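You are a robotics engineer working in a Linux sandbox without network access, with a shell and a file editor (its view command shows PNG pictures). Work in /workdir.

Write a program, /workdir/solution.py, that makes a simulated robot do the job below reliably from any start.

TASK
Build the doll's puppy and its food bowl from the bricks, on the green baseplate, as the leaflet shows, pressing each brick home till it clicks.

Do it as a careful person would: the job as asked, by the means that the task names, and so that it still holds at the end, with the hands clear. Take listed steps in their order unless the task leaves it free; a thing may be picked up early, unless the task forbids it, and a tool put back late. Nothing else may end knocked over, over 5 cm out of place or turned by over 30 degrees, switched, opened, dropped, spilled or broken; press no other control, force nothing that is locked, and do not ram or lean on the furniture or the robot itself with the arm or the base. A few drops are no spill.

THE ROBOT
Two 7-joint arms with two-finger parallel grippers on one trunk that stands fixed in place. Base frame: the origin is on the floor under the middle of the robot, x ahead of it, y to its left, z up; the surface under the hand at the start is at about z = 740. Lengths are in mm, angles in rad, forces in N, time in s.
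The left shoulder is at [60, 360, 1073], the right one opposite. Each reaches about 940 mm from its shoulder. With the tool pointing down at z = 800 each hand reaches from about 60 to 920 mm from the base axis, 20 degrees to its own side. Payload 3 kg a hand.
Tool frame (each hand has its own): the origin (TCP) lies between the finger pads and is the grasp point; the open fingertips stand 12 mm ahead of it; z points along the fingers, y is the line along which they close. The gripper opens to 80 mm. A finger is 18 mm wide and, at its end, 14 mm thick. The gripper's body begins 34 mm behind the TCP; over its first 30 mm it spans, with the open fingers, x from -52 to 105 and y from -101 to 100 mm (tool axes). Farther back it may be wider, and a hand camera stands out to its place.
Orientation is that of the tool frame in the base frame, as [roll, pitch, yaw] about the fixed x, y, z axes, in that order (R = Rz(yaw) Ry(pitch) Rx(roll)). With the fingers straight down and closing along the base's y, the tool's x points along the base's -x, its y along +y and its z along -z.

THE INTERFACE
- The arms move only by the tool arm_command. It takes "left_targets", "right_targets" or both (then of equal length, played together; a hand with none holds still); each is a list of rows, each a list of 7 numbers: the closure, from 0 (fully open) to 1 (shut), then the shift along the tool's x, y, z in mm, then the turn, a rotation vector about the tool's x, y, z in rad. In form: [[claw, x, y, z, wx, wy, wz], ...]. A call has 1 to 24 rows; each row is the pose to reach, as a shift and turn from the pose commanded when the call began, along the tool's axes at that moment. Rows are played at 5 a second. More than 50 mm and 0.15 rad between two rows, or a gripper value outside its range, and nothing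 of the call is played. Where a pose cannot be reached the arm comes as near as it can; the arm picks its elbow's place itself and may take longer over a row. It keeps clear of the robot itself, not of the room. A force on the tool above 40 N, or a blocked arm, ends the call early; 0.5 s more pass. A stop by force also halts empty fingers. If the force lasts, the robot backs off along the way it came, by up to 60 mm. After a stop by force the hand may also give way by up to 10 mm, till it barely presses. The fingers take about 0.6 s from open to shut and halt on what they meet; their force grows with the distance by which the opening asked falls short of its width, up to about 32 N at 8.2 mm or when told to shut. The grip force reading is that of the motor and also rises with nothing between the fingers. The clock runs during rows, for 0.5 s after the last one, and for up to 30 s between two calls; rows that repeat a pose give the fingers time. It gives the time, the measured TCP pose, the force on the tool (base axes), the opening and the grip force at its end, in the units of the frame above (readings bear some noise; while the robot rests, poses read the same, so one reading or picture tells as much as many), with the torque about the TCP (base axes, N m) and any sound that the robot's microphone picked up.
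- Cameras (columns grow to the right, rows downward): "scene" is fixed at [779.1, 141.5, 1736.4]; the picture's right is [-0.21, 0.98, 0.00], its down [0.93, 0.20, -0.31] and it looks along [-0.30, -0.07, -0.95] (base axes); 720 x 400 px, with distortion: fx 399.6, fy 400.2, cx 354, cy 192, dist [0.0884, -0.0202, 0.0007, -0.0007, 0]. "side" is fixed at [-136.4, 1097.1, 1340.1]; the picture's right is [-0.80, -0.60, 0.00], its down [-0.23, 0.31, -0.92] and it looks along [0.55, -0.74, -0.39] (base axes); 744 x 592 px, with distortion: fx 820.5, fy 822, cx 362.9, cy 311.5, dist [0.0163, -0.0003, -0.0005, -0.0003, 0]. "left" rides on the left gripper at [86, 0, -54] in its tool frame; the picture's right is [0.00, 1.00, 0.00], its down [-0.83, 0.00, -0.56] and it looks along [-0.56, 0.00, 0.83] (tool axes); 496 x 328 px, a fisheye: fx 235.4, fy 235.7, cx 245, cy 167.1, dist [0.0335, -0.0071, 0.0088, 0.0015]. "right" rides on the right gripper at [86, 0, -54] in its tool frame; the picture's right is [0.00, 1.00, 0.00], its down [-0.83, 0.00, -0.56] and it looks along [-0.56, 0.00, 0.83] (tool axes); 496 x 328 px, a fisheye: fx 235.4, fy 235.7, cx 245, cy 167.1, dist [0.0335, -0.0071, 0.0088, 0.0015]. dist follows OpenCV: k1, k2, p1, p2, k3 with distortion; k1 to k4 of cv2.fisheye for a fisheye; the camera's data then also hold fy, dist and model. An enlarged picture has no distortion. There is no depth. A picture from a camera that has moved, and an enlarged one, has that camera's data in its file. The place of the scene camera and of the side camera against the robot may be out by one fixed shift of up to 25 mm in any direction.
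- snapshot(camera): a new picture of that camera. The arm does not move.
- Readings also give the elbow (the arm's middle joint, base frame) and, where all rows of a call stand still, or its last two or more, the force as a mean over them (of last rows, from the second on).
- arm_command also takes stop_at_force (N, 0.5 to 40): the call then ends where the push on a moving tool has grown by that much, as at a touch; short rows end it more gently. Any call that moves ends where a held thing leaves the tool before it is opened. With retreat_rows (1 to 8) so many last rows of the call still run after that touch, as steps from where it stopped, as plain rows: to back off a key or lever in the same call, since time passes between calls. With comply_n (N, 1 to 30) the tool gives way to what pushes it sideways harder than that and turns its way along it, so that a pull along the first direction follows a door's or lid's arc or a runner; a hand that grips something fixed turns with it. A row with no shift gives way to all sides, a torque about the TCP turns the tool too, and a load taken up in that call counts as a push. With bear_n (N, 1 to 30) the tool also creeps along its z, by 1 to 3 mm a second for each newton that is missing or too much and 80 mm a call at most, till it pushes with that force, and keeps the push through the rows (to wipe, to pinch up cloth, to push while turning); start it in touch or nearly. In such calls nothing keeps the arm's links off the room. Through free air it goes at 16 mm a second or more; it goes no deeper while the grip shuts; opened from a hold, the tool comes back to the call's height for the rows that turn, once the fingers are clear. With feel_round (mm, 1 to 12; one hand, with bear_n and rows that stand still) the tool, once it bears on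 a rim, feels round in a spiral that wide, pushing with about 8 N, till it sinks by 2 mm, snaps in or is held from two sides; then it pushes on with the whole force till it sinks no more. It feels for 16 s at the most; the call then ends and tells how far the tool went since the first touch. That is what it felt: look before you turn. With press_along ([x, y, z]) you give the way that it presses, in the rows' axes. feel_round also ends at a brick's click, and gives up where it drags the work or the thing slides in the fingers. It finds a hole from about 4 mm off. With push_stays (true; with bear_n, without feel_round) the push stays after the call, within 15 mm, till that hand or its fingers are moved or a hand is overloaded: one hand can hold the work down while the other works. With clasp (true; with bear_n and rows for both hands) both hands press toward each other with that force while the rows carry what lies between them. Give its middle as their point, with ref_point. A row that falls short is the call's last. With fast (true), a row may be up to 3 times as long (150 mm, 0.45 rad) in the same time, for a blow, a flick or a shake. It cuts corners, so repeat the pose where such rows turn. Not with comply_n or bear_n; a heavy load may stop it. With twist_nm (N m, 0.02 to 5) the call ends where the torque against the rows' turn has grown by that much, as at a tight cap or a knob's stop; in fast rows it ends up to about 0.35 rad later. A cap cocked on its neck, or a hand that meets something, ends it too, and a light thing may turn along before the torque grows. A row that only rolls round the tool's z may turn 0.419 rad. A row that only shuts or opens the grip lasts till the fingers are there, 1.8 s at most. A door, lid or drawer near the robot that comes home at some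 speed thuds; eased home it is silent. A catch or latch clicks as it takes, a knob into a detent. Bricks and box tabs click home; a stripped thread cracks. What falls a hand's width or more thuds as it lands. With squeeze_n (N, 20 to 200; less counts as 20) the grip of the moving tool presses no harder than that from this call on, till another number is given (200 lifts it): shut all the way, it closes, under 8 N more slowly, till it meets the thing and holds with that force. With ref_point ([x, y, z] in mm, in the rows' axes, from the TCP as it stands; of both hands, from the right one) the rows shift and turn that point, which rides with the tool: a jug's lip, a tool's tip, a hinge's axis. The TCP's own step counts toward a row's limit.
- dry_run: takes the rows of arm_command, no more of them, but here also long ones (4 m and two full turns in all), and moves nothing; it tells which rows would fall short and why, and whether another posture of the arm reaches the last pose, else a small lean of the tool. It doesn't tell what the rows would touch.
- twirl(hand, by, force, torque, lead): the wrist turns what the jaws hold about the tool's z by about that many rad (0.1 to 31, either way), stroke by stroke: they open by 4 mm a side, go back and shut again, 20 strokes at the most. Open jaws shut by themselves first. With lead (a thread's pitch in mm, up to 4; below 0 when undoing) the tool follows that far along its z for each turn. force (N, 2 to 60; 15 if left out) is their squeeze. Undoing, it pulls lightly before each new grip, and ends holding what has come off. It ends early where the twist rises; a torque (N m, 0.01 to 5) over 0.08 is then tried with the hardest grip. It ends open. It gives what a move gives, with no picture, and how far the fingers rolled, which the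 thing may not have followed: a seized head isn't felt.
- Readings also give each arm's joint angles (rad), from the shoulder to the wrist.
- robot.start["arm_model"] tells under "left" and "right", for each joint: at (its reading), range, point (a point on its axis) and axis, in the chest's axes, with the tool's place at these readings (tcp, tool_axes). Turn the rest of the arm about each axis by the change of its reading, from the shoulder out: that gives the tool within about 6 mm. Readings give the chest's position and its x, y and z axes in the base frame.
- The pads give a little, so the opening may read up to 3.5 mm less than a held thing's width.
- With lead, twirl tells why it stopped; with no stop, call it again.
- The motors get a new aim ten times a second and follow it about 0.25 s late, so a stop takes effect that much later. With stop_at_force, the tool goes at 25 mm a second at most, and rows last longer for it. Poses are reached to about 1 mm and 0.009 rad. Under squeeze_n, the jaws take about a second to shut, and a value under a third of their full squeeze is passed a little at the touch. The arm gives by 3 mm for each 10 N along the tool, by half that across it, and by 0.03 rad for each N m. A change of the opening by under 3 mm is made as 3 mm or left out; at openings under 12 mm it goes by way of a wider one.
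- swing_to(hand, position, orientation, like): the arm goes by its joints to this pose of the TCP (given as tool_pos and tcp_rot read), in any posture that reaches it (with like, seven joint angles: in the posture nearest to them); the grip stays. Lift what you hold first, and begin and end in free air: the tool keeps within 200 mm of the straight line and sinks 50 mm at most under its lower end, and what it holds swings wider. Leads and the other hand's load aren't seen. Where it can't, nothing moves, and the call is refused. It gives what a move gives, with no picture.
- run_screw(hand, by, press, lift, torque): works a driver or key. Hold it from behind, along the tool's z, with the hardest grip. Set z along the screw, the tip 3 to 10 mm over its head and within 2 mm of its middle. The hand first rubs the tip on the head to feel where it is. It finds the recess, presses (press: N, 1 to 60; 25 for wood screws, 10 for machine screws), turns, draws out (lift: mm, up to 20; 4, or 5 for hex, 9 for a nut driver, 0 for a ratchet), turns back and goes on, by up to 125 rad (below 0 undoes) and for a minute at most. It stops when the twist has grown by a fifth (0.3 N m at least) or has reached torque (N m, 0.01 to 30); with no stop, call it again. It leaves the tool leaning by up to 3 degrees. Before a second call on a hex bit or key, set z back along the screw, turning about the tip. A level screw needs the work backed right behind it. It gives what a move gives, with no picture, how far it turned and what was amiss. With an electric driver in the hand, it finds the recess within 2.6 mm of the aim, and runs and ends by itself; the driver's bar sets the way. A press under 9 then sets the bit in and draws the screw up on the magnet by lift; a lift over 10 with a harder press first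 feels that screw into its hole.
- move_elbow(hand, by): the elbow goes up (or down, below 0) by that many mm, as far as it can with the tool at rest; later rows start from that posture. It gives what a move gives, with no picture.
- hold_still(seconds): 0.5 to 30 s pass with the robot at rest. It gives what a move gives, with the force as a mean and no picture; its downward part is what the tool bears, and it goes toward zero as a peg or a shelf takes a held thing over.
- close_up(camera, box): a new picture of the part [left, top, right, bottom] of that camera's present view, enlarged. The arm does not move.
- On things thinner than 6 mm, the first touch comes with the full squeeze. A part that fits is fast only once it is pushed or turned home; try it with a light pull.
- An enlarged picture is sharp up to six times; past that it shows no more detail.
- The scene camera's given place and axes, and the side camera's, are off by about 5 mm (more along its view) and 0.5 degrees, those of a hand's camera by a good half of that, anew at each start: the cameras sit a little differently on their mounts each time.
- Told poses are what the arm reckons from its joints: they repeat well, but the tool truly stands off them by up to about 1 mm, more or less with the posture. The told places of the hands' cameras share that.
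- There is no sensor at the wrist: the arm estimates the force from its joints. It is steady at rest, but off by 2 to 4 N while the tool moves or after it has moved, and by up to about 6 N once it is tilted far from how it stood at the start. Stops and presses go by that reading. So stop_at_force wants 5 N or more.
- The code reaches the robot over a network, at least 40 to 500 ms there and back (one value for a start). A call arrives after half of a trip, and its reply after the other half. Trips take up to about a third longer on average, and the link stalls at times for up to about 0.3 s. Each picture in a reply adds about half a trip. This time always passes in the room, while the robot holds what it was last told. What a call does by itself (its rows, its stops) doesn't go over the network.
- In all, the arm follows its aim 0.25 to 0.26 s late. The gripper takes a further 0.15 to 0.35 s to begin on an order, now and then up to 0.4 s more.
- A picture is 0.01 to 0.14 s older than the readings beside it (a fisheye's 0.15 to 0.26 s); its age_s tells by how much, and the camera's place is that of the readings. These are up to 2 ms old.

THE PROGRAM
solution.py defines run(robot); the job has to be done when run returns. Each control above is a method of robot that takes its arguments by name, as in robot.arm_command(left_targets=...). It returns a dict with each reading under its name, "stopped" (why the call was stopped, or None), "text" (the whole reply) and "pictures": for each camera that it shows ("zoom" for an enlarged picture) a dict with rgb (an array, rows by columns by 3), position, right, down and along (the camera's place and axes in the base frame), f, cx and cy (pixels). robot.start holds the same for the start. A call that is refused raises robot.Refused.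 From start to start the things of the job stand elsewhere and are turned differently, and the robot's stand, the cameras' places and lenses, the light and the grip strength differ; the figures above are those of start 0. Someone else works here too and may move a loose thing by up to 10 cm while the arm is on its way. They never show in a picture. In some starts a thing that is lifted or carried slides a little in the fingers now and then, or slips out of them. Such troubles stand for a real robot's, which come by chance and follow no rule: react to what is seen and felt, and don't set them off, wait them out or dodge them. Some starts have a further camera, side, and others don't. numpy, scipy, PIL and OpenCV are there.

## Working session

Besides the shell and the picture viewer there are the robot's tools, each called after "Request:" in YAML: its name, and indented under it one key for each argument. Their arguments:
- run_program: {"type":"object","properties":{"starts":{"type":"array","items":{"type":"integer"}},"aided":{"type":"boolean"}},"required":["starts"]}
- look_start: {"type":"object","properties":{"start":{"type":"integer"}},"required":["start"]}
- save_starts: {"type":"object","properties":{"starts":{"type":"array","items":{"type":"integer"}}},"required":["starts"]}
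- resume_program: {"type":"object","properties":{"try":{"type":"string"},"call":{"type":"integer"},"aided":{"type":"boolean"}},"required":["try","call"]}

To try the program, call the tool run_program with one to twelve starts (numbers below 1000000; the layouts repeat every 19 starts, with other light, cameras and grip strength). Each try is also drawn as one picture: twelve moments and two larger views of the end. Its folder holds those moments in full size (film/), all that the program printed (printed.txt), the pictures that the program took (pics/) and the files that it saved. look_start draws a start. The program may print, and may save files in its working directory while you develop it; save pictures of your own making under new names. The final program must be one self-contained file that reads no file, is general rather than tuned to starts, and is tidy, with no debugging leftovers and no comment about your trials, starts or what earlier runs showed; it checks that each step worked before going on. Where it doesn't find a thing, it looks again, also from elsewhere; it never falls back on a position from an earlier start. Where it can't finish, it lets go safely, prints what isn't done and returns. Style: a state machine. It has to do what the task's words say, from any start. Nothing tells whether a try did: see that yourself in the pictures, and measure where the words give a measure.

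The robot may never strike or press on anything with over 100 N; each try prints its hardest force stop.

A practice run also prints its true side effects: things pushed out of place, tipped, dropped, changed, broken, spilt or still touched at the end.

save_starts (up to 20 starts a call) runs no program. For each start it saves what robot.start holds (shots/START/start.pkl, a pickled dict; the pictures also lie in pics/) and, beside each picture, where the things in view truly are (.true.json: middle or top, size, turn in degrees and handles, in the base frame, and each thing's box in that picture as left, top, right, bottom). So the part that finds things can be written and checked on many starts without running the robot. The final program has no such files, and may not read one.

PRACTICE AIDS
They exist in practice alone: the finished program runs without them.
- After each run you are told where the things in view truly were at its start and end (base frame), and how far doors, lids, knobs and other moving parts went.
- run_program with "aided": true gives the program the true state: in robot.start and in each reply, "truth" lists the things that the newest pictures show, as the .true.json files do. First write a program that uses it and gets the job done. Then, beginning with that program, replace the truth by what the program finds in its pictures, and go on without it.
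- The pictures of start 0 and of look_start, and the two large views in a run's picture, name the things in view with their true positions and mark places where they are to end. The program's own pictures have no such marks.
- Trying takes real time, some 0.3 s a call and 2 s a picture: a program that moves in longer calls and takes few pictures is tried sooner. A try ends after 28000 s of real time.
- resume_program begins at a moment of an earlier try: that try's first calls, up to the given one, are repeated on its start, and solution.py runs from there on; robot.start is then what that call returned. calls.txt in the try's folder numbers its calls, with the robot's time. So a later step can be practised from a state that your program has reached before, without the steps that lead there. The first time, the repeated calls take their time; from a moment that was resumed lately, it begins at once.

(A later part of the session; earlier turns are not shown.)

```bash
cd /workdir && cat src/f_builder.py
```

```text
# ---------------------------------------------------------------- the state machine

SURVEY_HEIGHT = TABLE + 320
SURVEY_SHIFTS = [(0, 0), (50, -110), (-30, 110)]
HOVER, PERCHED = 5.3, 4.2
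MOST_ATTEMPTS = 6
MOST_TROUBLES = 40


class State(Enum):
    CALIBRATE = auto()
    SURVEY = auto()
    CHOOSE = auto()
    REACH = auto()
    SLIDE = auto()
    GRASP = auto()
    SET_DOWN = auto()
    APPROACH = auto()
    ALIGN = auto()
    PRESS = auto()
    RELEASE = auto()
    VERIFY = auto()
    TAMP = auto()
    RECOVER = auto()
    FINISH = auto()
    DONE = auto()


class Builder:
    """Each state is a method of the same name that does one step and returns the next state."""

    def __init__(self, robot):
        self.robot, self.heard = robot, Counter()
        self.hands = [Hand(robot, side, self.heard) for side in ("left", "right")]
        self.table = Table(self.hands)
        self.job = self.sighting = None
        self.taken = self.held = self.target = None
        self.surveys = self.troubles = self.attempts = self.tamps = 0
        self.joints_before = None
        self.skew = 0.0

    def run(self, state=State.CALIBRATE):
        while state is not State.DONE:
            try:
                state = getattr(self, state.name.lower())()
            except (Trouble, self.robot.Refused) as trouble:
                print(f"{state.name.lower()}: {trouble}")
                self.troubles += 1
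                state = State.FINISH if self.troubles > MOST_TROUBLES + 3 else State.RECOVER

    @property
    def joints(self):
        """How many pieces are fast: each clicks as it goes home and pops if it comes loose."""
        return self.heard["click"] - self.heard["pop"]

    @property
    def clicked(self):
        """Whether the piece in work has clicked home."""
        return self.joints_before is not None and self.joints > self.joints_before

    @property
    def all_fast(self):
        """Whether it has, and so has anything that came loose under it and can be pressed through it."""
        return self.clicked and (self.job.seat.overhanging or self.joints > len(self.table.built))

    # ------------------------------------------------------------ moving and looking

    @property
    def load(self):
        return None if self.held is None else (self.job.piece.kind.shape, self.held)

    def park(self, hand):
        if np.linalg.norm(offset(hand.pose, hand.rest)[:3]) > 20:
            hand.move(*self.table.way(hand, hand.rest, self.load))
        hand.untwist()

    def travel(self, hand, target):
        for other in self.hands:
            if other is not hand or hand.elbow_drift > 1.2:
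                self.park(other)
        hand.move(*self.table.way(hand, target, self.load))
        hand.raise_elbow()

    def scan(self, hand, station, low, high):
        """Looks down on a rectangle of the table from above a station (x, y)."""
        self.travel(hand, hand.within_reach(shift(*station, SURVEY_HEIGHT) @ FINGERS_DOWN))
        plan = hand.photograph_table(np.array(low, float), np.array(high, float))
        labels = colour_labels(plan)
        if self.load and hand is self.job.hand:
            labels[cv2.dilate(silhouettes(plan, [(self.load[0], hand.pose @ self.held)]), disc(30)) > 0] = UNSEEN
        return plan, labels

    def rescan(self, hand, pose):
        """Looks afresh at everything round a place."""
        centre = pose[:2, 3]
        station = centre + [-90, 0] + SURVEY_SHIFTS[self.troubles % len(SURVEY_SHIFTS)]
        self.table.take_stock([self.scan(hand, station, centre - 210, centre + 210)])

    def look_round(self, hand, place):
        """Pictures of a place and of what may lie over it, from several sides."""
        points = self.table.obstacles()
        top = points[np.linalg.norm(points[:, :2] - place[:2], axis=1) < 70, 2].max(initial=TABLE)
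        views = []
        for angle in (-2.1, -0.7, 0.7, 2.1):
            yaw = hand.azimuth(place) - hand.sign * ROLL_MIDDLE + angle
            tool = level(*place[:2], max(top + 45, TABLE + 110), yaw) @ FINGERS_DOWN @ shift(x=25)
            self.travel(hand, hand.within_reach(tool))
            views.append(hand.photograph(np.array([[*place[:2], TABLE], [*place[:2], top]]), 85.0))
        return views

    def neighbours(self, piece):
        return [other.body for other in self.table.loose
                if other is not piece and apart(other.pose, piece.pose) < 110] + self.table.bodies()

    def look_at_piece(self, hand, piece):
        """A picture of the place where a piece is expected, and what stands there most likely."""
        view = hand.photograph(apply(piece.pose, piece.kind.shape.hull), 14.0)
        fits = [fit_piece(view, kind, piece.pose @ turn(z=angle), 7.0, self.neighbours(piece))
                for kind in KINDS if kind.colour == piece.kind.colour
                for angle in np.arange(0, kind.shape.period - 0.1, QUARTER)]
        return view, max(fits, key=lambda fit: fit.score + 0.05 * (fit.kind is piece.kind))

    def edges_of(self, piece, view, pose):
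        parts = [(piece.kind.shape, np.eye(4))]
        return visible_edges(view, parts, pose, self.neighbours(piece))

    def look_at_baseplate(self, hand):
        """Corrects the baseplate's pose, which must be about what it was."""
        table = self.table
        view = hand.photograph(np.vstack([apply(at, shape.hull) for shape, at in table.bodies()]), 10.0)
        others = [(self.load[0], hand.pose @ self.held)] if self.load else []
        pose, score = fit_standing(view, table.parts(), table.base, 7.0, others)
        if score < CLEARLY or apart(best_row(view, table.parts(), pose, others), pose) > 1:
            raise Trouble("the baseplate is not where it was")
        table.base = levelled(pose, TABLE)

    def see_load(self, view):
        """Measures the held piece in the tool frame, from how it was taken unless it has slid since."""
        hand = self.job.hand
        parts = [(self.job.piece.kind.shape, self.taken)]

        def fit(pose, spread):
            edges = visible_edges(view, parts, pose, self.table.bodies())
            pose = refine_pose([(view, edges)], pose, pose, spread)
            return edges, pose, balanced_support(view, edges, pose)

        edges, pose, score = fit(hand.pose, [0.2, 0.5, 0.2, 0.008, 0.012, 0.008])
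        self.held = inverse(hand.pose) @ pose @ self.taken
        shifted = np.hypot(*offset(hand.pose, pose)[[0, 2]]) > 0.8
        if shifted or score < 0.6:
            start = search_pose(view, edges, hand.pose, [6, 0, 13, 0, 0.25, 0])
            _, slid, better = fit(start, [1, 0.5, 1, 0.008, 0.03, 0.008])
            close = np.linalg.norm(offset(pose, slid) * [1, 1, 1, 40, 40, 40]) < 3
            if better - score > (0.1 if not shifted else -0.02 if close else 0.06):
                self.taken = self.held = inverse(hand.pose) @ slid @ self.taken
                score = better
        if score < 0.3:
            raise Trouble(f"the {self.job.piece.kind.name} is not in the fingers as it should be")

    def see_seat(self, hand, view, seat, pose, others):
        """The pose of a seat, from the edges of the pieces round it."""
        parts = [(shape, inverse(seat.pose) @ at) for shape, at in self.table.parts()]
        edges = visible_edges(view, parts, pose, others)
        start = search_pose(view, edges, pose, [3.0, 3.0, 0, 0, 0, 0], 0.5)
        upright = levelled(pose, TABLE + seat.pose[2, 3])
        pose = refine_pose([(view, edges)], start, upright, [2, 2, 0.6, 0.004, 0.004, 0.02])
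        if balanced_support(view, edges, pose) < 0.36:
            raise Trouble("the puppy is not where it was")
        return pose

    def sight(self):
        """Measures the held piece and its seat in one picture."""
        hand, seat = self.job.hand, self.job.seat
        places = hand.pose @ self.held, self.target, raised(self.target, -BRICK)
        view = hand.photograph(np.vstack([apply(place, seat.kind.shape.hull) for place in places]), 12.0)
        self.see_load(view)
        self.target = self.see_seat(hand, view, seat, self.target, [(seat.kind.shape, hand.pose @ self.held)])

    def misfit(self):
        """The held piece's shift and turn from its seat."""
        return offset(self.target, self.job.hand.pose @ self.held)

    def gap(self):
        """The held piece's height over its seat if it is in line with it, however far off the camera it is."""
        hand, error = self.job.hand, self.misfit()
        ray = offset(self.target, hand.pose @ hand.mount)[:3] - [0, 0, self.job.seat.kind.shape.height]
        return error[2] - ray[2] * (error[:2] @ ray[:2]) / (ray[:2] @ ray[:2])

    def over_seat(self, gap, stand_off=0.0):
        """The tool pose that holds the piece over its seat, standing off from pieces beside it."""
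        aside = stand_off * self.table.open_side(self.job.seat)
        return self.target @ shift(*aside, gap) @ inverse(self.held)

    def pressure(self):
        """The stroke (mm) and the greatest force (N) for the seat; more would lever an overhang off."""
        return (1.5, 9.5) if self.job.seat.overhanging else (4.0, 27.0)

    # ------------------------------------------------------------ the states

    def calibrate(self):
        for hand in self.hands:
            for x in (None, 520, 400):
                if x is not None:
                    hand.move(shift(x, hand.pose[1, 3], SURVEY_HEIGHT) @ FINGERS_DOWN)
                if hand.calibrate():
                    break
            else:
                print(f"the {hand.side} camera could not be checked against its fingers")
        return State.SURVEY

    def survey(self):
        dx, dy = SURVEY_SHIFTS[self.surveys % len(SURVEY_SHIFTS)]
        self.surveys += 1
        scans = []
        for hand in self.hands:
            ys = sorted([-130 * hand.sign, 660 * hand.sign])
            for x, xs in ((440, (290, 760)), (690, (560, 1050))):
                station = x + dx, (260 + dy) * hand.sign
                scans.append(self.scan(hand, station, *zip(xs, ys)))
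        self.table.take_stock(scans)
        if self.table.missing() and self.surveys < len(SURVEY_SHIFTS):
            return State.SURVEY
        if self.table.base is None:
            print("the green baseplate was not found")
            return State.FINISH
        self.table.take_surroundings(scans)
        return State.CHOOSE

    def choose(self):
        self.joints_before = None
        if not self.table.open_seats or self.troubles > MOST_TROUBLES:
            return State.FINISH
        self.job = self.table.next_job()
        if self.job is not None:
            return State.REACH
        if self.surveys < 2 * len(SURVEY_SHIFTS):
            return State.SURVEY
        print(f"no {self.table.open_seats[0].kind.name} can be found and taken")
        return State.FINISH

    def reach(self):
        job, hand, table = self.job, self.job.hand, self.table
        piece, expected, planned = job.piece, job.piece.kind, job.source
        hand.opening = job.opening
        table.tried.append(job.tool)
        self.travel(hand, drawn_back(job.tool))
        view, seen = self.look_at_piece(hand, piece)
        if seen.score < CLEARLY:
            table.loose.remove(piece)
            raise Trouble(f"the {expected.name} is not where it was")
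        piece.kind, piece.pose, piece.score = seen.kind, seen.pose, seen.score
        job.source = seen.pose_like(planned)
        if (seen.kind is not expected or np.linalg.norm(offset(planned, job.source)[3:]) > 0.2
                or clearance(job.tool, job.opening, table.obstacles(piece)) < 0):
            return State.CHOOSE
        self.sighting = view, self.edges_of(piece, view, job.source)
        hand.move(drawn_back(job.tool, 24))
        return State.SLIDE if job.sliding else State.GRASP

    def slide(self):
        job, hand = self.job, self.job.hand
        hand.touch_down(raised(job.tool, 1.5), stride=6)
        hand.sink(3.5)
        hand.play(hand.route(raised(job.spot @ job.grip.hold, -2.0), stride=5))
        hand.move(raised(hand.pose, 10), drawn_back(raised(hand.pose, 10)))
        self.table.loose.remove(job.piece)
        self.rescan(hand, job.spot)
        self.troubles += 1
        return State.CHOOSE

    def grasp(self):
        job, hand, kind = self.job, self.job.hand, self.job.piece.kind
        hand.touch_down(job.tool)
        view = hand.photograph(apply(job.source, kind.shape.hull), 10.0)
        edges = self.edges_of(job.piece, view, job.source)
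        start = search_pose(view, edges, job.source, [2.4, 2.4, 0, 0, 0, 0], 0.4)
        source = refine_pose([self.sighting, (view, edges)], start, job.source, [2, 2, 1, 0.004, 0.004, 0.05])
        if balanced_support(view, edges, source) < 0.3:
            raise Trouble(f"the {kind.name} is not between the fingers")
        hand.set_opening(0)
        if not -3.6 < hand.width - job.grip.width < 1.5:
            raise Trouble(f"the fingers did not close on the {kind.name}")
        self.table.loose.remove(job.piece)
        self.table.tried.pop()
        unsquared = offset(hand.pose, source @ job.grip.hold)
        self.taken = self.held = moved(np.eye(4), unsquared * [1, 0, 1, 0, 1, 0]) @ inverse(job.grip.hold)
        self.attempts, self.tamps, self.skew = 0, 0, 0.0
        return State.APPROACH if job.seat else State.SET_DOWN

    def set_down(self):
        job, hand, shape = self.job, self.job.hand, self.job.piece.kind.shape
        if job.spot is None:
            job.spot = next(self.table.set_downs(job), job.source)
        self.travel(hand, raised(job.spot, 32) @ job.grip.hold)
        self.see_load(hand.photograph(apply(hand.pose @ self.held, shape.hull), 14.0))
        tool = job.spot @ job.grip.hold
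        lowest = apply(tool @ self.held, shape.hull)[:, 2].min()
        hand.touch_down(raised(tool, max(0.0, TABLE + 0.4 - lowest)))
        hand.set_opening(job.opening)
        job.piece.pose = levelled(hand.pose @ self.held, TABLE)
        self.held = None
        self.table.loose.append(job.piece)
        hand.move(drawn_back(hand.pose))
        return State.CHOOSE

    def approach(self):
        job, hand, table = self.job, self.job.hand, self.table
        top = max(at[2, 3] + shape.top for shape, at in table.parts())
        gap = max(30.0, top + 14 - job.seat.pose[2, 3])
        self.target = table.base @ job.seat.pose
        if hand.slack(self.over_seat(0)) < 2:
            return State.SET_DOWN
        self.travel(hand, self.over_seat(gap))
        self.look_at_baseplate(hand)
        self.target = table.base @ job.seat.pose
        self.sight()
        if room_at_seat(self.over_seat(0), job.grip, table.obstacles()) < -0.5:
            return State.SET_DOWN
        return State.ALIGN

    def align(self):
        hand, seat = self.job.hand, self.job.seat
        self.attempts += 1
        if self.attempts > MOST_ATTEMPTS:
            raise Trouble(f"the {seat.kind.name} does not go in")
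        for gap, stand_off in ((BRICK + 6, 2.0), (10.0, 1.6), (HOVER, 1.2)):
            if self.misfit()[2] > gap + 3:
                hand.touch_down(self.over_seat(gap, stand_off), stride=8)
                self.sight()
        for tolerance in np.arange(0.25, 0.6, 0.04):
            wanted = self.over_seat(HOVER + max(0.0, self.skew / 1.5), 0.3) @ shift(x=self.skew)
            error = offset(wanted @ self.held, hand.pose @ self.held)
            if np.hypot(*error[:2]) + 0.7 * abs(error[5]) * max(seat.kind.shape.half) < tolerance:
                break
            hand.nudge(wanted)
        if self.table.open_side(seat).any():
            hand.sink(0.0, (self.over_seat(0, -0.5) - self.over_seat(0, 0.3))[:2, 3])
        return State.PRESS

    def press(self):
        hand = self.job.hand
        stroke, hardest = self.pressure()
        hover, idle, pops = hand.aim, hand.push, self.heard["pop"]
        self.joints_before = self.joints
        hand.sink(self.misfit()[2] - 3.0)
        self.sight()
        touch = self.gap()
        for _ in range(7):
            gap, force = self.gap(), hand.push - idle
            perched = gap > max(3.0, touch - 0.3)
            if force > min(hardest, 14 if perched else hardest) or self.heard["pop"] > pops:
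                break
            if gap < (1.5 if self.all_fast else -1.5):
                break
            hand.bear_down(stroke)
        hand.bear_down(min(0.0, hand.aim[2, 3] - hand.pose[2, 3] + 1.5))
        self.sight()
        if self.all_fast or abs(self.gap()) < 2.2:
            return State.RELEASE
        if perched:
            self.skew = np.clip(1.5 * (self.misfit()[2] - PERCHED), -self.attempts, self.attempts)
            self.skew += (0, 0, 0.5, -0.5)[self.attempts % 4]
        hand.sink(hand.aim[2, 3] - hover[2, 3])
        self.sight()
        return State.ALIGN

    def release(self):
        hand = self.job.hand
        hand.set_opening(self.job.grip.width + RELEASE)
        self.held = None
        hand.move(raised(hand.pose, 34), stride=12)
        return State.VERIFY

    def verify(self):
        hand, table, seat = self.job.hand, self.table, self.job.seat
        shape = seat.kind.shape
        view = hand.photograph(np.vstack([apply(raised(self.target, up), shape.hull) for up in (0, -BRICK)]), 14.0)
        self.target = self.see_seat(hand, view, seat, self.target, [(shape, self.target)])
        edges = visible_edges(view, [(shape, np.eye(4))], self.target, table.bodies())
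        pose = refine_pose([(view, edges)], self.target, self.target, [1, 1, 1, 0.01, 0.01, 0.02], 1.5)
        error = np.linalg.norm(offset(self.target, pose)[:3]) if balanced_support(view, edges, pose) > 0.3 else np.inf
        if not self.all_fast and error < 4 and self.tamps < 2:
            return State.TAMP
        if error > 1.5:
            raise Trouble(f"the {seat.kind.name} does not sit on its seat")
        if not self.clicked:
            print(f"the {seat.kind.name} sits on its seat, but no click was heard")
        table.base = levelled(self.target @ inverse(seat.pose), TABLE)
        table.built.append(seat)
        self.surveys = 0
        return State.CHOOSE

    def tamp(self):
        """Presses a piece that is on its seat, but not yet fast, with the shut fingers."""
        hand, shape = self.job.hand, self.job.seat.kind.shape
        stroke, hardest = self.pressure()
        self.tamps += 1
        above = hand.pose
        on_top = self.target @ shift(*shape.crown, shape.top - tip_height(shape)) @ self.job.grip.hold
        hand.set_opening(0)
        hand.touch_down(raised(on_top, 2.0), stride=6)
        idle = hand.push
        for _ in range(9):
            if self.all_fast or hand.push - idle > hardest:
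                break
            hand.bear_down(min(stroke, 2.5))
        hand.move(above, stride=6)
        hand.set_opening(self.job.grip.width + RELEASE)
        return State.VERIFY

    def recover(self):
        for hand in self.hands:
            hand.come_to_rest()
        if self.job is None:
            return State.SURVEY
        job, hand = self.job, self.job.hand
        holding = self.held is not None and hand.width > job.grip.width - 9 and not self.all_fast
        if not holding and hand.opening == 0 and not job.sliding:
            hand.set_opening(max(job.grip.width, hand.width) + RELEASE)
        if not holding:
            self.held = None
        if self.all_fast and job.seat in self.table.open_seats:
            self.table.built.append(job.seat)
        self.joints_before = None
        if hand.pose[2, 3] < SURVEY_HEIGHT - 60:
            hand.move(raised(hand.pose, 35) if holding else drawn_back(raised(hand.pose, 3), 32))
        self.rescan(hand, hand.pose)
        if not holding:
            return State.SURVEY if self.table.missing() else State.CHOOSE
        return State.APPROACH if job.seat and self.attempts < 3 else State.SET_DOWN

    def finish(self):
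        for hand in self.hands:
            with suppress(Trouble, self.robot.Refused):
                if self.held is not None and hand is self.job.hand:
                    hand.touch_down(raised(hand.pose, TABLE - hand.pose[2, 3]), np.inf, stride=2.5)
                    hand.set_opening(hand.width + RELEASE)
                    self.held = None
                    hand.move(drawn_back(hand.pose))
            with suppress(Trouble, self.robot.Refused):
                self.park(hand)
        for seat in self.table.open_seats:
            print(f"not done: step {seat.step}, {seat.kind.name}")
        if self.joints < len(self.table.built):
            print(f"not done: {len(self.table.built) - self.joints} of the pieces did not click home")
        return State.DONE


def run(robot):
    Builder(robot).run()
```

```bash
cd /workdir && cat src/a_model.py
```

```text
"""Builds the doll's puppy and its food bowl from bricks on the green baseplate.

The hand cameras find the pieces by colour and by fitting the edges of their
known shapes.  Every piece is picked, lined up with its seat in one picture that
shows both, pressed until it clicks and then looked at again.  Lengths are in mm,
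angles in rad, and a pose is a 4 x 4 matrix in the robot's base frame.
"""
from collections import Counter
from contextlib import suppress
from dataclasses import dataclass, field
from enum import Enum, auto
from itertools import chain, islice, product

import cv2
import numpy as np
from scipy import ndimage
from scipy.spatial import cKDTree
from scipy.spatial.transform import Rotation

# ---------------------------------------------------------------- geometry

QUARTER = np.pi / 2
FINGERS_DOWN = np.diag([-1.0, 1.0, -1.0, 1.0])


def shift(x=0.0, y=0.0, z=0.0):
    pose = np.eye(4)
    pose[:3, 3] = x, y, z
    return pose


def turn(x=0.0, y=0.0, z=0.0):
    pose = np.eye(4)
    pose[:3, :3] = cv2.Rodrigues(np.array([x, y, z], float))[0]
    return pose


def level(x, y, z, yaw):
    return shift(x, y, z) @ turn(z=yaw)


def inverse(pose):
    back = np.eye(4)
    back[:3, :3] = pose[:3, :3].T
    back[:3, 3] = -pose[:3, :3].T @ pose[:3, 3]
    return back


def apply(pose, points):
    return np.asarray(points, float) @ pose[:3, :3].T + pose[:3, 3]


def offset(start, end):
    """Shift and rotation vector from one pose to another, in the first one's axes."""
    step = inverse(start) @ end
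    return np.r_[step[:3, 3], Rotation.from_matrix(step[:3, :3]).as_rotvec()]


def moved(pose, step):
    return pose @ shift(*step[:3]) @ turn(*step[3:])


def raised(pose, height):
    return shift(z=height) @ pose


def heading(pose):
    """The turn about the vertical of a piece, or of a tool that points down."""
    return np.arctan2(-pose[0, 1], pose[1, 1])


def levelled(pose, z):
    return level(*pose[:2, 3], z, heading(pose))


def wrap(angle, period=2 * np.pi):
    return (angle + period / 2) % period - period / 2


def apart(a, b):
    """Horizontal distance between two poses."""
    return float(np.hypot(*(a[:2, 3] - b[:2, 3])))


def block(x, y, z):
    """The bounding planes (normal, distance) of a box with the given ranges."""
    return np.array([[-1, 0, 0, -x[0]], [1, 0, 0, x[1]], [0, -1, 0, -y[0]],
                     [0, 1, 0, y[1]], [0, 0, -1, -z[0]], [0, 0, 1, z[1]]], float)


@dataclass
class Edges:
    """Edge samples of a rigid body, in its own frame."""
    points: np.ndarray
    directions: np.ndarray
    on_stud: np.ndarray

    @classmethod
    def along(cls, lines, spacing):
        points, directions = [], []
        for a, b in np.asarray(lines, float):
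            length = np.linalg.norm(b - a)
            count = max(2, int(length / spacing))
            points.append(a + np.outer((np.arange(count) + 0.7) / (count + 0.4), b - a))
            directions.append(np.tile((b - a) / length, (count, 1)))
        return cls(np.vstack(points), np.vstack(directions), np.zeros(sum(map(len, points)), bool))

    @classmethod
    def rings(cls, centres, z, radii):
        angle = np.arange(12) * np.pi / 6 + 0.13
        ring = np.c_[np.cos(angle), np.sin(angle), 0 * angle]
        points = np.reshape([ring * radius + [x, y, z] for x, y in centres for radius in radii], (-1, 3))
        directions = np.tile(ring[:, [1, 0, 2]] * [-1, 1, 0], (len(radii) * len(centres), 1))
        return cls(points, directions, np.ones(len(points), bool))

    @classmethod
    def joined(cls, parts):
        return cls(*(np.concatenate([getattr(part, name) for part in parts])
                     for name in ("points", "directions", "on_stud")))

    def __len__(self):
        return len(self.points)

    def __getitem__(self, pick):
        return Edges(self.points[pick], self.directions[pick], self.on_stud[pick])

    def placed(self, pose):
        return Edges(apply(pose, self.points), self.directions @ pose[:3, :3].T, self.on_stud)


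# ---------------------------------------------------------------- the bricks and the leaflet's plan

PITCH, BRICK, PLATE = 16.0, 19.2, 6.4
STUD_HEIGHT, STUD_RADII, TUBE_RADII, PIN_RADII = 4.3, (4.62, 2.88), (6.5, 5.0), (3.0,)
PLAY, BEVEL, WALL, SLOPE_LIP = 0.1, 0.17, 2.8, 7.1
TABLE = 740.0


def stud_grid(long, wide):
    return (np.array(list(product(range(long), range(wide)))) - [(long - 1) / 2, (wide - 1) / 2]) * PITCH


def ring_of(corners):
    """The lines that join corners to a closed ring."""
    return list(zip(corners, corners[1:] + corners[:1]))


class Shape:
    """A piece's body, studs and edges; the origin is the middle of its underside."""

    def __init__(self, long, wide, height, form="studded"):
        self.half = np.array([long, wide]) * PITCH / 2 - PLAY
        self.height, self.area, self.sloped = height, long * wide * PITCH ** 2, form == "sloped"
        self.period = 2 * np.pi if self.sloped else QUARTER if long == wide else np.pi
        (a, b), low, high = self.half - BEVEL, BEVEL, height - BEVEL
        grid = stud_grid(long, wide)
        count = wide * {"studded": long, "sloped": 1, "smooth": 0}[form]
        self.studs = grid[:count]
        self.crown = self.studs.mean(0) if count else np.zeros(2)
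        self.top = height + (STUD_HEIGHT if count else 0.0)
        self.planes = block((-a, a), (-b, b), (low, high))
        profile = [(-a, low), (a, low), (a, high), (-a, high)]
        if self.sloped:
            profile[2:3] = [(a, SLOPE_LIP), (0, high)]
            normal = np.array([high - SLOPE_LIP, 0, a]) / np.hypot(high - SLOPE_LIP, a)
            self.planes = np.vstack([self.planes, np.r_[normal, normal[2] * high]])
        lines = [((x, -b, z), (x, b, z)) for x, z in profile]
        lines += [line for y in (-b, b) for line in ring_of([(x, y, z) for x, z in profile])]
        rims = Edges.rings(self.studs, self.top, STUD_RADII)
        self.edges = Edges.joined([Edges.along(lines, 1.5), rims])
        self.absent_studs = Edges.rings(grid[count:], height + STUD_HEIGHT, STUD_RADII)
        hollow = ring_of([(x * (a - WALL), y * (b - WALL), 0) for x, y in ((1, 1), (1, -1), (-1, -1), (-1, 1))])
        tubes = Edges.rings(stud_grid(long - 1, max(wide - 1, 1)), 0, TUBE_RADII if wide > 1 else PIN_RADII)
        self.underside = Edges.joined([Edges.along(hollow, 1.5), tubes])
        self.middle = np.array([0, 0, height / 2])
        self.hull = np.vstack([np.reshape(lines, (-1, 3)), rims.points])
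        self.surface = np.vstack([Edges.along(lines, 4.0).points, np.reshape(lines, (-1, 3)),
                                  rims.points[::3], [(0, 0, height)]])

    def edges_facing(self, eye):
        """The edges, with the studs only for an eye above them and the hollow only for one below."""
        if eye[2] > self.top:
            return self.edges
        return Edges.joined([self.edges[~self.edges.on_stud]] + [self.underside] * int(eye[2] < 0))


@dataclass(frozen=True, eq=False)
class Kind:
    name: str
    colour: str
    shape: Shape


SQUARE_BRICK, SQUARE_PLATE = Shape(2, 2, BRICK), Shape(2, 2, PLATE)
SQUARE_TILE = Shape(2, 2, PLATE, "smooth")
BASEPLATE = Kind("green baseplate", "green", Shape(10, 6, PLATE))
WHITE_2X2 = Kind("white 2x2 brick", "white", SQUARE_BRICK)
WHITE_2X3 = Kind("white 2x3 brick", "white", Shape(3, 2, BRICK))
WHITE_2X6 = Kind("white 2x6 plate", "white", Shape(6, 2, PLATE))
ORANGE_2X2 = Kind("orange 2x2 brick", "orange", SQUARE_BRICK)
ORANGE_2X4 = Kind("orange 2x4 brick", "orange", Shape(4, 2, BRICK))
ORANGE_PLATE = Kind("orange 2x4 plate", "orange", Shape(4, 2, PLATE))
ORANGE_SLOPE = Kind("orange sloped brick", "orange", Shape(2, 2, BRICK, "sloped"))
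BLUE_2X2 = Kind("blue 2x2 brick", "blue", SQUARE_BRICK)
YELLOW_TILE = Kind("yellow 2x2 tile", "yellow", SQUARE_TILE)
BROWN_TILE = Kind("brown 2x2 tile", "brown", SQUARE_TILE)
BROWN_1X2 = Kind("brown 1x2 brick", "brown", Shape(2, 1, BRICK))
BLACK_TILE = Kind("black 1x2 tile", "black", Shape(2, 1, PLATE, "smooth"))
RED_PLATE = Kind("red 2x2 plate", "red", SQUARE_PLATE)
PINK_PLATE = Kind("pink 2x2 plate", "pink", SQUARE_PLATE)


@dataclass(frozen=True, eq=False)
class Seat:
    """Where a piece belongs on the baseplate; its height is counted in plates."""
    step: int
    kind: Kind
    x: float
    y: float
    plates: int
    crosswise: bool = False
    overhanging: bool = False

    @property
    def pose(self):
        return level(self.x, self.y, self.plates * PLATE, QUARTER * self.crosswise)


# The puppy looks along the baseplate's +x, with the bowl at its right.
PLAN = [
    Seat(2, WHITE_2X2, -48, 0, 1), Seat(2, WHITE_2X2, 16, 0, 1),
    Seat(3, ORANGE_2X2, -48, 0, 4), Seat(3, ORANGE_2X2, 16, 0, 4),
    Seat(4, BLUE_2X2, 64, -32, 1), Seat(4, YELLOW_TILE, 64, -32, 4),
    Seat(5, WHITE_2X6, -16, 0, 7),
    Seat(6, ORANGE_2X4, -32, 0, 8), Seat(6, WHITE_2X2, 16, 0, 8),
    Seat(7, BROWN_TILE, -16, 0, 11), Seat(7, RED_PLATE, 16, 0, 11),
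    Seat(7, ORANGE_SLOPE, -48, 0, 11),
    Seat(8, WHITE_2X3, 24, 0, 12),
    Seat(9, ORANGE_PLATE, 16, 0, 15, crosswise=True),
    Seat(9, BLACK_TILE, 40, 0, 15, crosswise=True, overhanging=True),
    Seat(10, ORANGE_2X2, 16, 0, 16),
    Seat(10, BROWN_1X2, 16, 24, 16, overhanging=True),
    Seat(10, BROWN_1X2, 16, -24, 16, overhanging=True),
    Seat(11, ORANGE_PLATE, 16, 0, 19, crosswise=True), Seat(11, PINK_PLATE, 16, 0, 20),
]
KINDS = list(dict.fromkeys(seat.kind for seat in PLAN))


@dataclass(eq=False)
class Piece:
    kind: Kind
    pose: np.ndarray
    score: float = 1.0

    @property
    def body(self):
        return self.kind.shape, self.pose

    @property
    def astray(self):
        """Whether it does anything but stand upright on the table."""
        return not np.allclose(self.pose[2], [0, 0, 1, TABLE])

    def like_poses(self):
        """All upright poses in which the piece looks the same."""
        angles = [0] if self.astray else np.arange(0, 6, self.kind.shape.period)
        return [self.pose @ turn(z=angle) for angle in angles]

    def pose_like(self, other):
        return min(self.like_poses(), key=lambda pose: abs(wrap(heading(pose) - heading(other))))


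# ---------------------------------------------------------------- the gripper, in its tool frame

TIP, FINGER_HALF, WIDEST = 12.0, 9.4, 80.0
# Boxes, each given by its x, y and z ranges; a finger's y counts from its pad.
FINGER = [((-FINGER_HALF, FINGER_HALF), (0, 14.5), (-7, TIP)), ((-10, 10), (8, 18), (-13, -5)),
          ((-10, 10), (8, 21), (-13, -9)), ((-10.5, 10.5), (12, 24), (-17, -13)),
          ((-10.5, 10.5), (12, 26.5), (-35, -17))]
PALM = ((-22, 22), (-101, 101), (-66, -34))
HOUSING = [((-30, 30), (-101, 101), (-112, -66)), ((-55, 0), (-15, 15), (-112, -45)),
           ((0, 106), (-18, 18), (-112, -50)), ((-48, 48), (-92, 48), (-170, -110)),
           ((-75, 75), (-75, 75), (-260, -150))]


def finger_blocks(opening):
    near = [(x, (opening / 2 + y[0], opening / 2 + y[1]), z) for x, y, z in FINGER]
    return near + [(x, (-y[1], -y[0]), z) for x, y, z in near]


def pad_edges(opening):
    """The edges of the black finger pads that a hand's camera sees."""
    lines = np.array([[(8.6, 9.5, 9.0), (9.6, 9.0, -6.7)], [(8.6, 3.0, 9.0), (8.6, 12.0, 9.0)],
                      [(9.6, 3.0, -6.7), (9.6, 9.0, -6.7)], [(-7.5, 2.0, -6.7), (-7.5, 7.9, -6.7)],
                      [(9.6, 7.9, -6.7), (-7.5, 7.9, -6.7)]]) + [0, opening / 2, 0]
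    return Edges.along([*lines, *(lines * [1, -1, 1])], 0.6)
```

```bash
cd /workdir && cat src/e_planning.py
```

```text
# ---------------------------------------------------------------- what is where, and how to take it

LOOK_BACK = 38.0
RELEASE = 7.0
LEAST_ROOM = 1.2
LOWEST_TRAVEL = TABLE + 62


def gripper_blocks(opening):
    return np.concatenate([finger_blocks(opening), np.array([PALM] + HOUSING, float) + [-4, 4]])


def lowest_point(tool, blocks):
    return tool[2, 3] + (blocks * tool[2, :3, None]).min(2).sum(1).min()


RIGHTING_LEANS = [(lean, lowest_point(FINGERS_DOWN @ turn(y=lean), gripper_blocks(WIDEST)))
                  for lean in np.radians(np.arange(-45, 61, 4.5))]


def clearance(tool, opening, points, load=None):
    """The room left round the gripper (and a load: shape, pose in the tool) as it comes in along its z."""
    blocks = gripper_blocks(opening)
    if load is not None:
        hull = apply(load[1], load[0].hull)
        blocks = np.concatenate([blocks, [np.c_[hull.min(0), hull.max(0)]]])
    lowest = lowest_point(tool, blocks)
    if lowest < TABLE + LEAST_ROOM / 2:
        return lowest - TABLE - LEAST_ROOM
    local = apply(inverse(tool), points)
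    local = local[(np.abs(local[:, :2]) < 140).all(1) & (local[:, 2] < blocks[:, 2, 1].max() + 30)]
    beside = np.maximum(blocks[:, None, :2, 0] - local[:, :2], local[:, :2] - blocks[:, None, :2, 1])
    gaps = np.maximum(beside.max(2), local[:, 2] - blocks[:, 2, 1:])
    return float(gaps.min(initial=30.0))


def room_at_seat(tool, grip, points):
    return min(clearance(tool, grip.width + spare, points) for spare in (0, RELEASE))


def drawn_back(tool, distance=LOOK_BACK):
    return tool @ shift(z=-distance)


@dataclass(eq=False)
class Grip:
    """The tool's pose in a piece's frame, the width between the fingers, and how awkward that is.

    The ending is the piece's pose when it is set down again, but for its place and heading.
    """
    hold: np.ndarray
    width: float
    cost: float
    ending: np.ndarray = field(default_factory=lambda: shift(z=TABLE))
    square: bool = True


def tip_height(shape):
    """How far over a piece's underside the fingertips end."""
    return 6.5 if shape.height > PLATE else 1.7


def leaning(lean):
    """The tool's pose, leaning about the closing line, whose fingertips come down to the origin."""
    return FINGERS_DOWN @ turn(y=lean) @ shift(FINGER_HALF * np.sign(lean), 0, -TIP)


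def grips_on(shape, offsets, leans):
    """Grips on parallel sides, shifted along the fingers' width and leaning."""
    for quarter, along, lean in product(range(0, 4, 2 if shape.sloped else 1), offsets, np.radians(leans)):
        length, width = 2 * np.roll(shape.half, quarter)
        if width < WIDEST - 12 and abs(along) <= length / 2 - 4:
            hold = turn(z=quarter * QUARTER) @ shift(along, 0, tip_height(shape)) @ leaning(lean)
            yield Grip(hold, width, abs(along) + 200 * abs(lean) + abs(width - 32) / 4)


def pad_share(shape, hold, gap):
    """How much of the poorer pad has the piece under it, with the pads that far apart."""
    pad = np.array(list(product(np.linspace(-8, 8, 6), [gap / 2], np.linspace(-4, TIP - 0.7, 6))))
    return min((apply(hold, pad * [1, side, 1]) @ shape.planes[:, :3].T < shape.planes[:, 3]).all(1).mean()
               for side in (1, -1))


def righted(shape, hold):
    """The most upright pose in which a piece can be let go on the table, over the origin, and what that costs."""
    options = []
    for lean, lowest in RIGHTING_LEANS:
        pose = FINGERS_DOWN @ turn(y=lean) @ inverse(hold)
        bottom = apply(pose, shape.hull)[:, 2].min()
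        drop = max(0.5, bottom - lowest + 1.5)
        if drop < 4:
            cost = 100 * np.arccos(np.clip(pose[2, 2], -1, 1)) + 30 * abs(lean) + 4 * drop
            options.append((cost, shift(*-apply(pose, shape.middle)[:2], TABLE + drop - bottom) @ pose))
    return min(options, key=lambda option: option[0], default=(np.inf, None))


def stray_grips(piece, square):
    """Grips for a piece that lies anyhow, the best first; one that is not square turns it as it closes."""
    shape, down = piece.kind.shape, -piece.pose[2, :3]
    headings = [turn(z=angle)[:3, 0] @ piece.pose[:3, :3] for angle in np.arange(24) * np.pi / 12]
    grips = []
    for across in [*np.eye(3), *-np.eye(3)] if square else headings:
        low, high = np.sort(shape.hull @ across)[[0, -1]]
        if abs(across @ down) > 0.65 or high - low > WIDEST - 12:
            continue
        along = np.cross(across, down) / np.linalg.norm(np.cross(across, down))
        frame = shift(*shape.middle + ((low + high) / 2 - shape.middle @ across) * across)
        frame[:3, :3] = np.c_[-along, across, np.cross(across, along)]
        bottom = apply(inverse(frame), shape.hull)[:, 2].min()
        gap = max(high - low - 2 - 2 * STUD_HEIGHT * abs(across[2]), 0) * square
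        for lean, aside, up in product(np.radians(range(-45, 46, 9 if square else 15)),
                                       (0, -6, 6, -12, 12, -22, 22)[:7 if square else 3], (2.2, 4, 7, 11, 16, 22)):
            hold = frame @ shift(aside, 0, bottom + up) @ leaning(lean)
            share = pad_share(shape, hold, gap)
            if share > 0.05:
                cost, ending = righted(shape, hold)
                cost += 30 * abs(lean) + 6 / share + 60 * square * abs(across[2]) + abs(aside) / 2
                grips.append(Grip(hold, high - low, cost, ending, square))
    return sorted((grip for grip in grips if grip.ending is not None), key=lambda grip: grip.cost)


@dataclass(eq=False)
class Job:
    """One hand takes one piece, from the given one of its like poses, to a seat or to a spot on the table."""
    hand: Hand
    piece: Piece
    source: np.ndarray
    grip: Grip
    opening: float
    cost: float
    seat: Seat = None
    spot: np.ndarray = None
    sliding: bool = False

    @property
    def tool(self):
        return self.source @ self.grip.hold


class Table:
    """What is known of the things on the table."""

    def __init__(self, hands):
        self.hands = hands
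        self.base = None
        self.built, self.loose, self.tried = [], [], []
        self.leaflets = self.clutter = np.empty((0, 3))
        self.known_top = np.empty((0, 2), np.float32)

    @property
    def open_seats(self):
        return [seat for seat in PLAN if seat not in self.built]

    def parts(self, seats=None):
        """The baseplate and the pieces on it as shapes with poses in the baseplate's frame."""
        seats = self.built if seats is None else seats
        return [(BASEPLATE.shape, np.eye(4))] + [(seat.kind.shape, seat.pose) for seat in seats]

    def bodies(self, seats=None):
        return [] if self.base is None else [(shape, self.base @ at) for shape, at in self.parts(seats)]

    def obstacles(self, without=None, seats=None):
        bodies = self.bodies(seats) + [piece.body for piece in self.loose if piece is not without]
        return np.vstack([self.leaflets, self.clutter] + [apply(at, shape.surface) for shape, at in bodies])

    def sure_of(self, kind):
        """The loose pieces of a kind that were seen well, but no more than the open seats call for."""
        pieces = sorted((piece for piece in self.loose if piece.kind is kind), key=lambda piece: -piece.score)
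        return [piece for piece in pieces if piece.score > FAIRLY][:self.wanted(kind)]

    def wanted(self, kind):
        return sum(seat.kind is kind for seat in self.open_seats)

    def missing(self):
        return [kind for kind in KINDS if len(self.sure_of(kind)) < self.wanted(kind)]

    def known(self):
        built = [Piece(seat.kind, self.base @ seat.pose) for seat in self.built]
        return [Piece(BASEPLATE, self.base)] + built + [piece for kind in KINDS for piece in self.sure_of(kind)]

    def locate_baseplate(self, scans):
        """Brings the baseplate's pose up to date from (plan view, labels) pairs."""
        pose, score = max((find_baseplate(*scan, self.parts(), self.base) for scan in scans), key=lambda fit: fit[1])
        if score > FAINT:
            self.base = levelled(pose, TABLE)
            if not self.built:
                self.base = min(Piece(BASEPLATE, self.base).like_poses(), key=self.remoteness)

    def take_stock(self, scans):
        """Brings the baseplate's pose and the loose pieces up to date."""
        self.locate_baseplate(scans)
        found = []
        for plan, labels in scans:
            labels = np.where(silhouettes(plan, self.bodies()), UNSEEN, labels)
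            found += find_pieces(plan, labels)
            self.loose = [piece for piece in self.loose if not is_gone(plan, labels, piece)]
        for piece in sorted(found, key=lambda piece: -piece.score):
            rivals = [other for other in self.loose if apart(piece.pose, other.pose) < 18]
            if not any(other.astray or other.score > piece.score for other in rivals):
                self.loose = [other for other in self.loose if other not in rivals] + [piece]

    def admit(self, piece):
        """Takes in a piece that was looked at from all sides, in place of what it was taken for before."""
        known = self.known()
        self.loose = [other for other in self.loose if other in known or apart(piece.pose, other.pose) > 25] + [piece]

    def take_surroundings(self, scans):
        """Notes the leaflets, the clutter, and where there surely is table top."""
        bodies = self.bodies() + [piece.body for piece in self.loose]
        leaflets, clutter = [], []
        for plan, labels in scans:
            points, covered = find_leaflets(plan, labels, self.base[0, 3])
            leaflets.append(points)
            clutter.append(find_clutter(plan, labels, covered | silhouettes(plan, bodies)))
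        self.leaflets, self.clutter = np.vstack(leaflets), np.vstack(clutter)
        sure = [self.base] + [piece.pose for piece in self.loose if piece.score > FAIRLY]
        self.known_top = np.vstack([self.known_top, np.float32(sure)[:, :2, 3]])

    def remoteness(self, base):
        """How far the arms have to stretch to build on a baseplate in this pose."""
        return sum(min(np.linalg.norm((base @ seat.pose)[:2, 3] - hand.shoulder[:2]) for hand in self.hands) ** 8
                   for seat in PLAN)

    def open_side(self, seat):
        """The direction (x, y in the seat's frame) away from the built pieces that stand against a seat."""
        away = np.zeros(2)
        for other in self.built:
            corners = apply(inverse(seat.pose) @ other.pose, other.kind.shape.hull)
            low, high = corners.min(0), corners.max(0)
            gaps = np.maximum(low[:2], -high[:2]) - seat.kind.shape.half
            if high[2] > STUD_HEIGHT + 1 and gaps.max() < 1 and gaps.min() < -1:
                away[gaps.argmax()] -= np.sign(low[gaps.argmax()])
        return away

    def seat_grips(self, seat, hand, seats=None):
        """The grips with which a hand can set a piece on its seat, and what each costs there."""
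        points = self.obstacles(seats=seats)
        points = points[np.linalg.norm(points[:, :2] - self.base[:2, 3], axis=1) < 260]
        options = []
        for grip in grips_on(seat.kind.shape, (0, -3.5, 3.5), (0, -10, 10, -20, 20)):
            tool = self.base @ seat.pose @ grip.hold
            slack = min(hand.slack(tool), hand.slack(raised(tool, 45)))
            cost = grip.cost + max(0, 40 - slack)
            if slack < 8 or (options and cost > min(cost for _, cost in options) + 40):
                continue
            if room_at_seat(tool, grip, points) >= LEAST_ROOM:
                options.append((grip, cost))
        return options

    def picks(self, hand, piece, grips, points):
        """The ways in which a hand can take a piece with the given (grip, cost) pairs."""
        points = points[np.linalg.norm(points[:, :2] - piece.pose[:2, 3], axis=1) < 320]
        for source, (grip, cost) in product(piece.like_poses(), grips):
            tool = source @ grip.hold
            slack = min(hand.slack(tool), hand.slack(drawn_back(tool)))
            if slack < 4:
                continue
            for spare in (15, 11, 8):
                room = clearance(tool, grip.width + spare, points)
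                if room >= spare / 4:
                    cost += max(0, 40 - slack) + 3 * (15 - spare) + 3 * max(0, 10 - room)
                    cost += np.linalg.norm(tool[:3, 3] - hand.shoulder) / 20 + 2 * abs(hand.roll(tool))
                    cost += 40 * hand.side_lean(tool)
                    cost += 200 * max(0, 0.45 - piece.score) + 150 * sum(
                        apart(tool, old) < 15 and abs(wrap(heading(tool) - heading(old))) < 0.3 for old in self.tried)
                    yield Job(hand, piece, source, grip, grip.width + spare, cost)
                    break

    def free_picks(self, piece, points):
        """Any way at all of taking a piece; a leaning tool is tried only where an upright one fails."""
        for leans in ((0,), (-12, 12, -24, 24), (30, 35, 39, 42, 45)):
            grips = [(grip, grip.cost) for grip in grips_on(piece.kind.shape, (0, -11, 11, -27, 27), leans)]
            jobs = [job for hand in self.hands for job in self.picks(hand, piece, grips, points)]
            yield from sorted(jobs, key=lambda job: job.cost)

    def direct_jobs(self, seat):
        jobs = []
        for hand in self.hands:
            grips = self.seat_grips(seat, hand)
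            for piece in self.loose:
                if piece.kind is seat.kind and not piece.astray:
                    jobs += self.picks(hand, piece, grips, self.obstacles(piece))
        for job in jobs:
            job.seat = seat
            job.cost += apart(job.source, self.base) / 30
        return sorted(jobs, key=lambda job: job.cost)

    def spots(self, piece):
        """Free places on the known part of the table top, the handiest first."""
        top = cv2.convexHull(self.known_top)
        grid = np.array(list(product(*(np.arange(a, b, 20.0) for a, b in zip(top.min(0)[0], top.max(0)[0])))))
        grid = grid[[cv2.pointPolygonTest(top, tuple(point), False) > 0 for point in grid]]
        points = self.obstacles(piece)
        room = cKDTree(points[:, :2]).query(grid)[0] - np.linalg.norm(piece.kind.shape.half)
        cost = np.linalg.norm(grid - [480, 0], axis=1) - 4 * np.minimum(room, 40)
        return [grid[i] for i in np.argsort(cost) if room[i] > 8]

    def set_downs(self, job):
        """Poses on the table in which a job's hand can leave its piece."""
        points, hand, hold = self.obstacles(job.piece), job.hand, job.grip.hold
        for x, y in self.spots(job.piece)[:80]:
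            spots = [level(x, y, 0, yaw) @ job.grip.ending for yaw in np.arange(12) * np.pi / 6]
            for spot in sorted(spots, key=lambda spot: hand.side_lean(spot @ hold)):
                tool = spot @ hold
                if hand.slack(tool) > 30 and hand.side_lean(tool) < 0.4 and clearance(tool, job.opening, points) > 8:
                    yield spot

    def rescue(self, piece):
        """A job that takes a piece that is astray to a free spot, and turns it as far upright as may be."""
        points = self.obstacles()
        for square in (True, False):
            jobs = []
            for grip in stray_grips(piece, square):
                if len(jobs) < 30:
                    jobs += [job for hand in self.hands for job in self.picks(hand, piece, [(grip, grip.cost)], points)]
            for job in sorted(jobs, key=lambda job: job.cost):
                job.spot = next(self.set_downs(job), None)
                if job.spot is not None:
                    return job
        return None

    def relay(self, piece):
        """A job that sets a piece down where it can be taken to its seat from."""
        seat = next((seat for seat in self.open_seats if seat.kind is piece.kind), None)
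        if seat is None or piece.astray:
            return None
        later = self.built + self.open_seats[:self.open_seats.index(seat)]
        grips = {hand: self.seat_grips(seat, hand, later) for hand in self.hands}
        fair = 70 + min((cost for options in grips.values() for _, cost in options), default=0)
        points = self.obstacles(piece, later)
        for job in islice(self.free_picks(piece, self.obstacles(piece)), 8):
            for spot in self.set_downs(job):
                if any(onward.cost < fair for hand in self.hands
                       for onward in self.picks(hand, Piece(piece.kind, spot), grips[hand], points)):
                    job.spot = spot
                    return job
        return None

    def slide(self, piece):
        """A job that drags a piece under the shut fingertips to where it can be gripped."""
        if piece.astray:
            return None
        shape, points = piece.kind.shape, self.obstacles(piece)
        low = points[points[:, 2] < TABLE + shape.top + 5]
        centre = apply(piece.pose, np.r_[shape.crown, shape.top])
        for lean, hand, veer in product(np.radians((0, 25, 42)), self.hands, (0, -0.4, 0.4, -0.8, 0.8, -1.5, 1.5)):
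            inward = hand.azimuth(centre) + np.pi
            tool = level(*centre, inward) @ leaning(lean)
            steps = [shift(*length * turn(z=inward + veer)[:3, 0]) for length in range(0, 70, 10)]
            if (all(hand.slack(step @ tool) > 4 and clearance(step @ tool, 0, points) > 3 for step in steps)
                    and all((np.abs(apply(inverse(step @ piece.pose), low)[:, :2]) > shape.half + 1).any(1).all()
                            for step in steps[1:])
                    and any(self.free_picks(Piece(piece.kind, steps[-1] @ piece.pose), points))):
                grip = Grip(inverse(piece.pose) @ tool, 0.0, 0.0)
                return Job(hand, piece, piece.pose, grip, 0.0, 0.0, spot=steps[-1] @ piece.pose, sliding=True)
        return None

    def endangered(self, job):
        """A piece that can be taken now, but no longer once this job's piece is seated."""
        for piece in self.loose:
            if piece is not job.piece and apart(piece.pose, self.base) < 260:
                later, now = self.obstacles(piece, self.built + [job.seat]), self.obstacles(piece)
                if not any(self.free_picks(piece, later)) and any(self.free_picks(piece, now)):
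                    return piece
        return None

    def next_job(self):
        """The next piece to seat, or else a move that makes that possible."""
        rescues = filter(None, (self.rescue(piece) for piece in self.loose if piece.astray))
        for job in rescues:
            return job
        seat = self.open_seats[0]
        jobs = self.direct_jobs(seat)
        if jobs:
            threatened = self.endangered(jobs[0])
            return (threatened and self.relay(threatened)) or jobs[0]
        wanted = [piece for piece in self.loose if piece.kind is seat.kind]
        neighbours = [piece for piece in self.loose if piece.kind is not seat.kind
                      and any(apart(piece.pose, other.pose) < 90 for other in wanted)]
        moves = chain(map(self.relay, wanted + neighbours), map(self.slide, wanted))
        return next(filter(None, moves), None)

    def way(self, hand, target, load=None):
        """The stops of the lowest clear way to a pose; a load is kept low until near the end."""
        points = self.obstacles()
        start, opening = hand.pose, max(hand.width, hand.opening)
        for detour, rise in product((0, 120, 240), np.arange(0, 300, 25.0)):
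            ends = [raised(end, max(0, LOWEST_TRAVEL + rise - end[2, 3])) for end in (start, target)]
            direct = hand.line(*ends, 20.0)
            if detour:
                ends.insert(1, shift(x=-detour) @ direct[len(direct) // 2])
            elif load is not None and apart(*ends) > 200:
                near = next(pose for pose in direct if apart(pose, target) < 150)
                ends.insert(1, raised(near, min(0, ends[0][2, 3] - near[2, 3])))
            poses = [pose for a, b in zip(ends, ends[1:]) for pose in hand.line(a, b, 25.0)]
            if all(hand.slack(pose) > 0 and clearance(pose, opening, points, load) > 12 for pose in poses):
                return [stop for stop, last in zip(ends + [target], [start] + ends) if not np.allclose(stop, last)] or [target]
        raise Trouble(f"there is no clear way for the {hand.side} hand")
```

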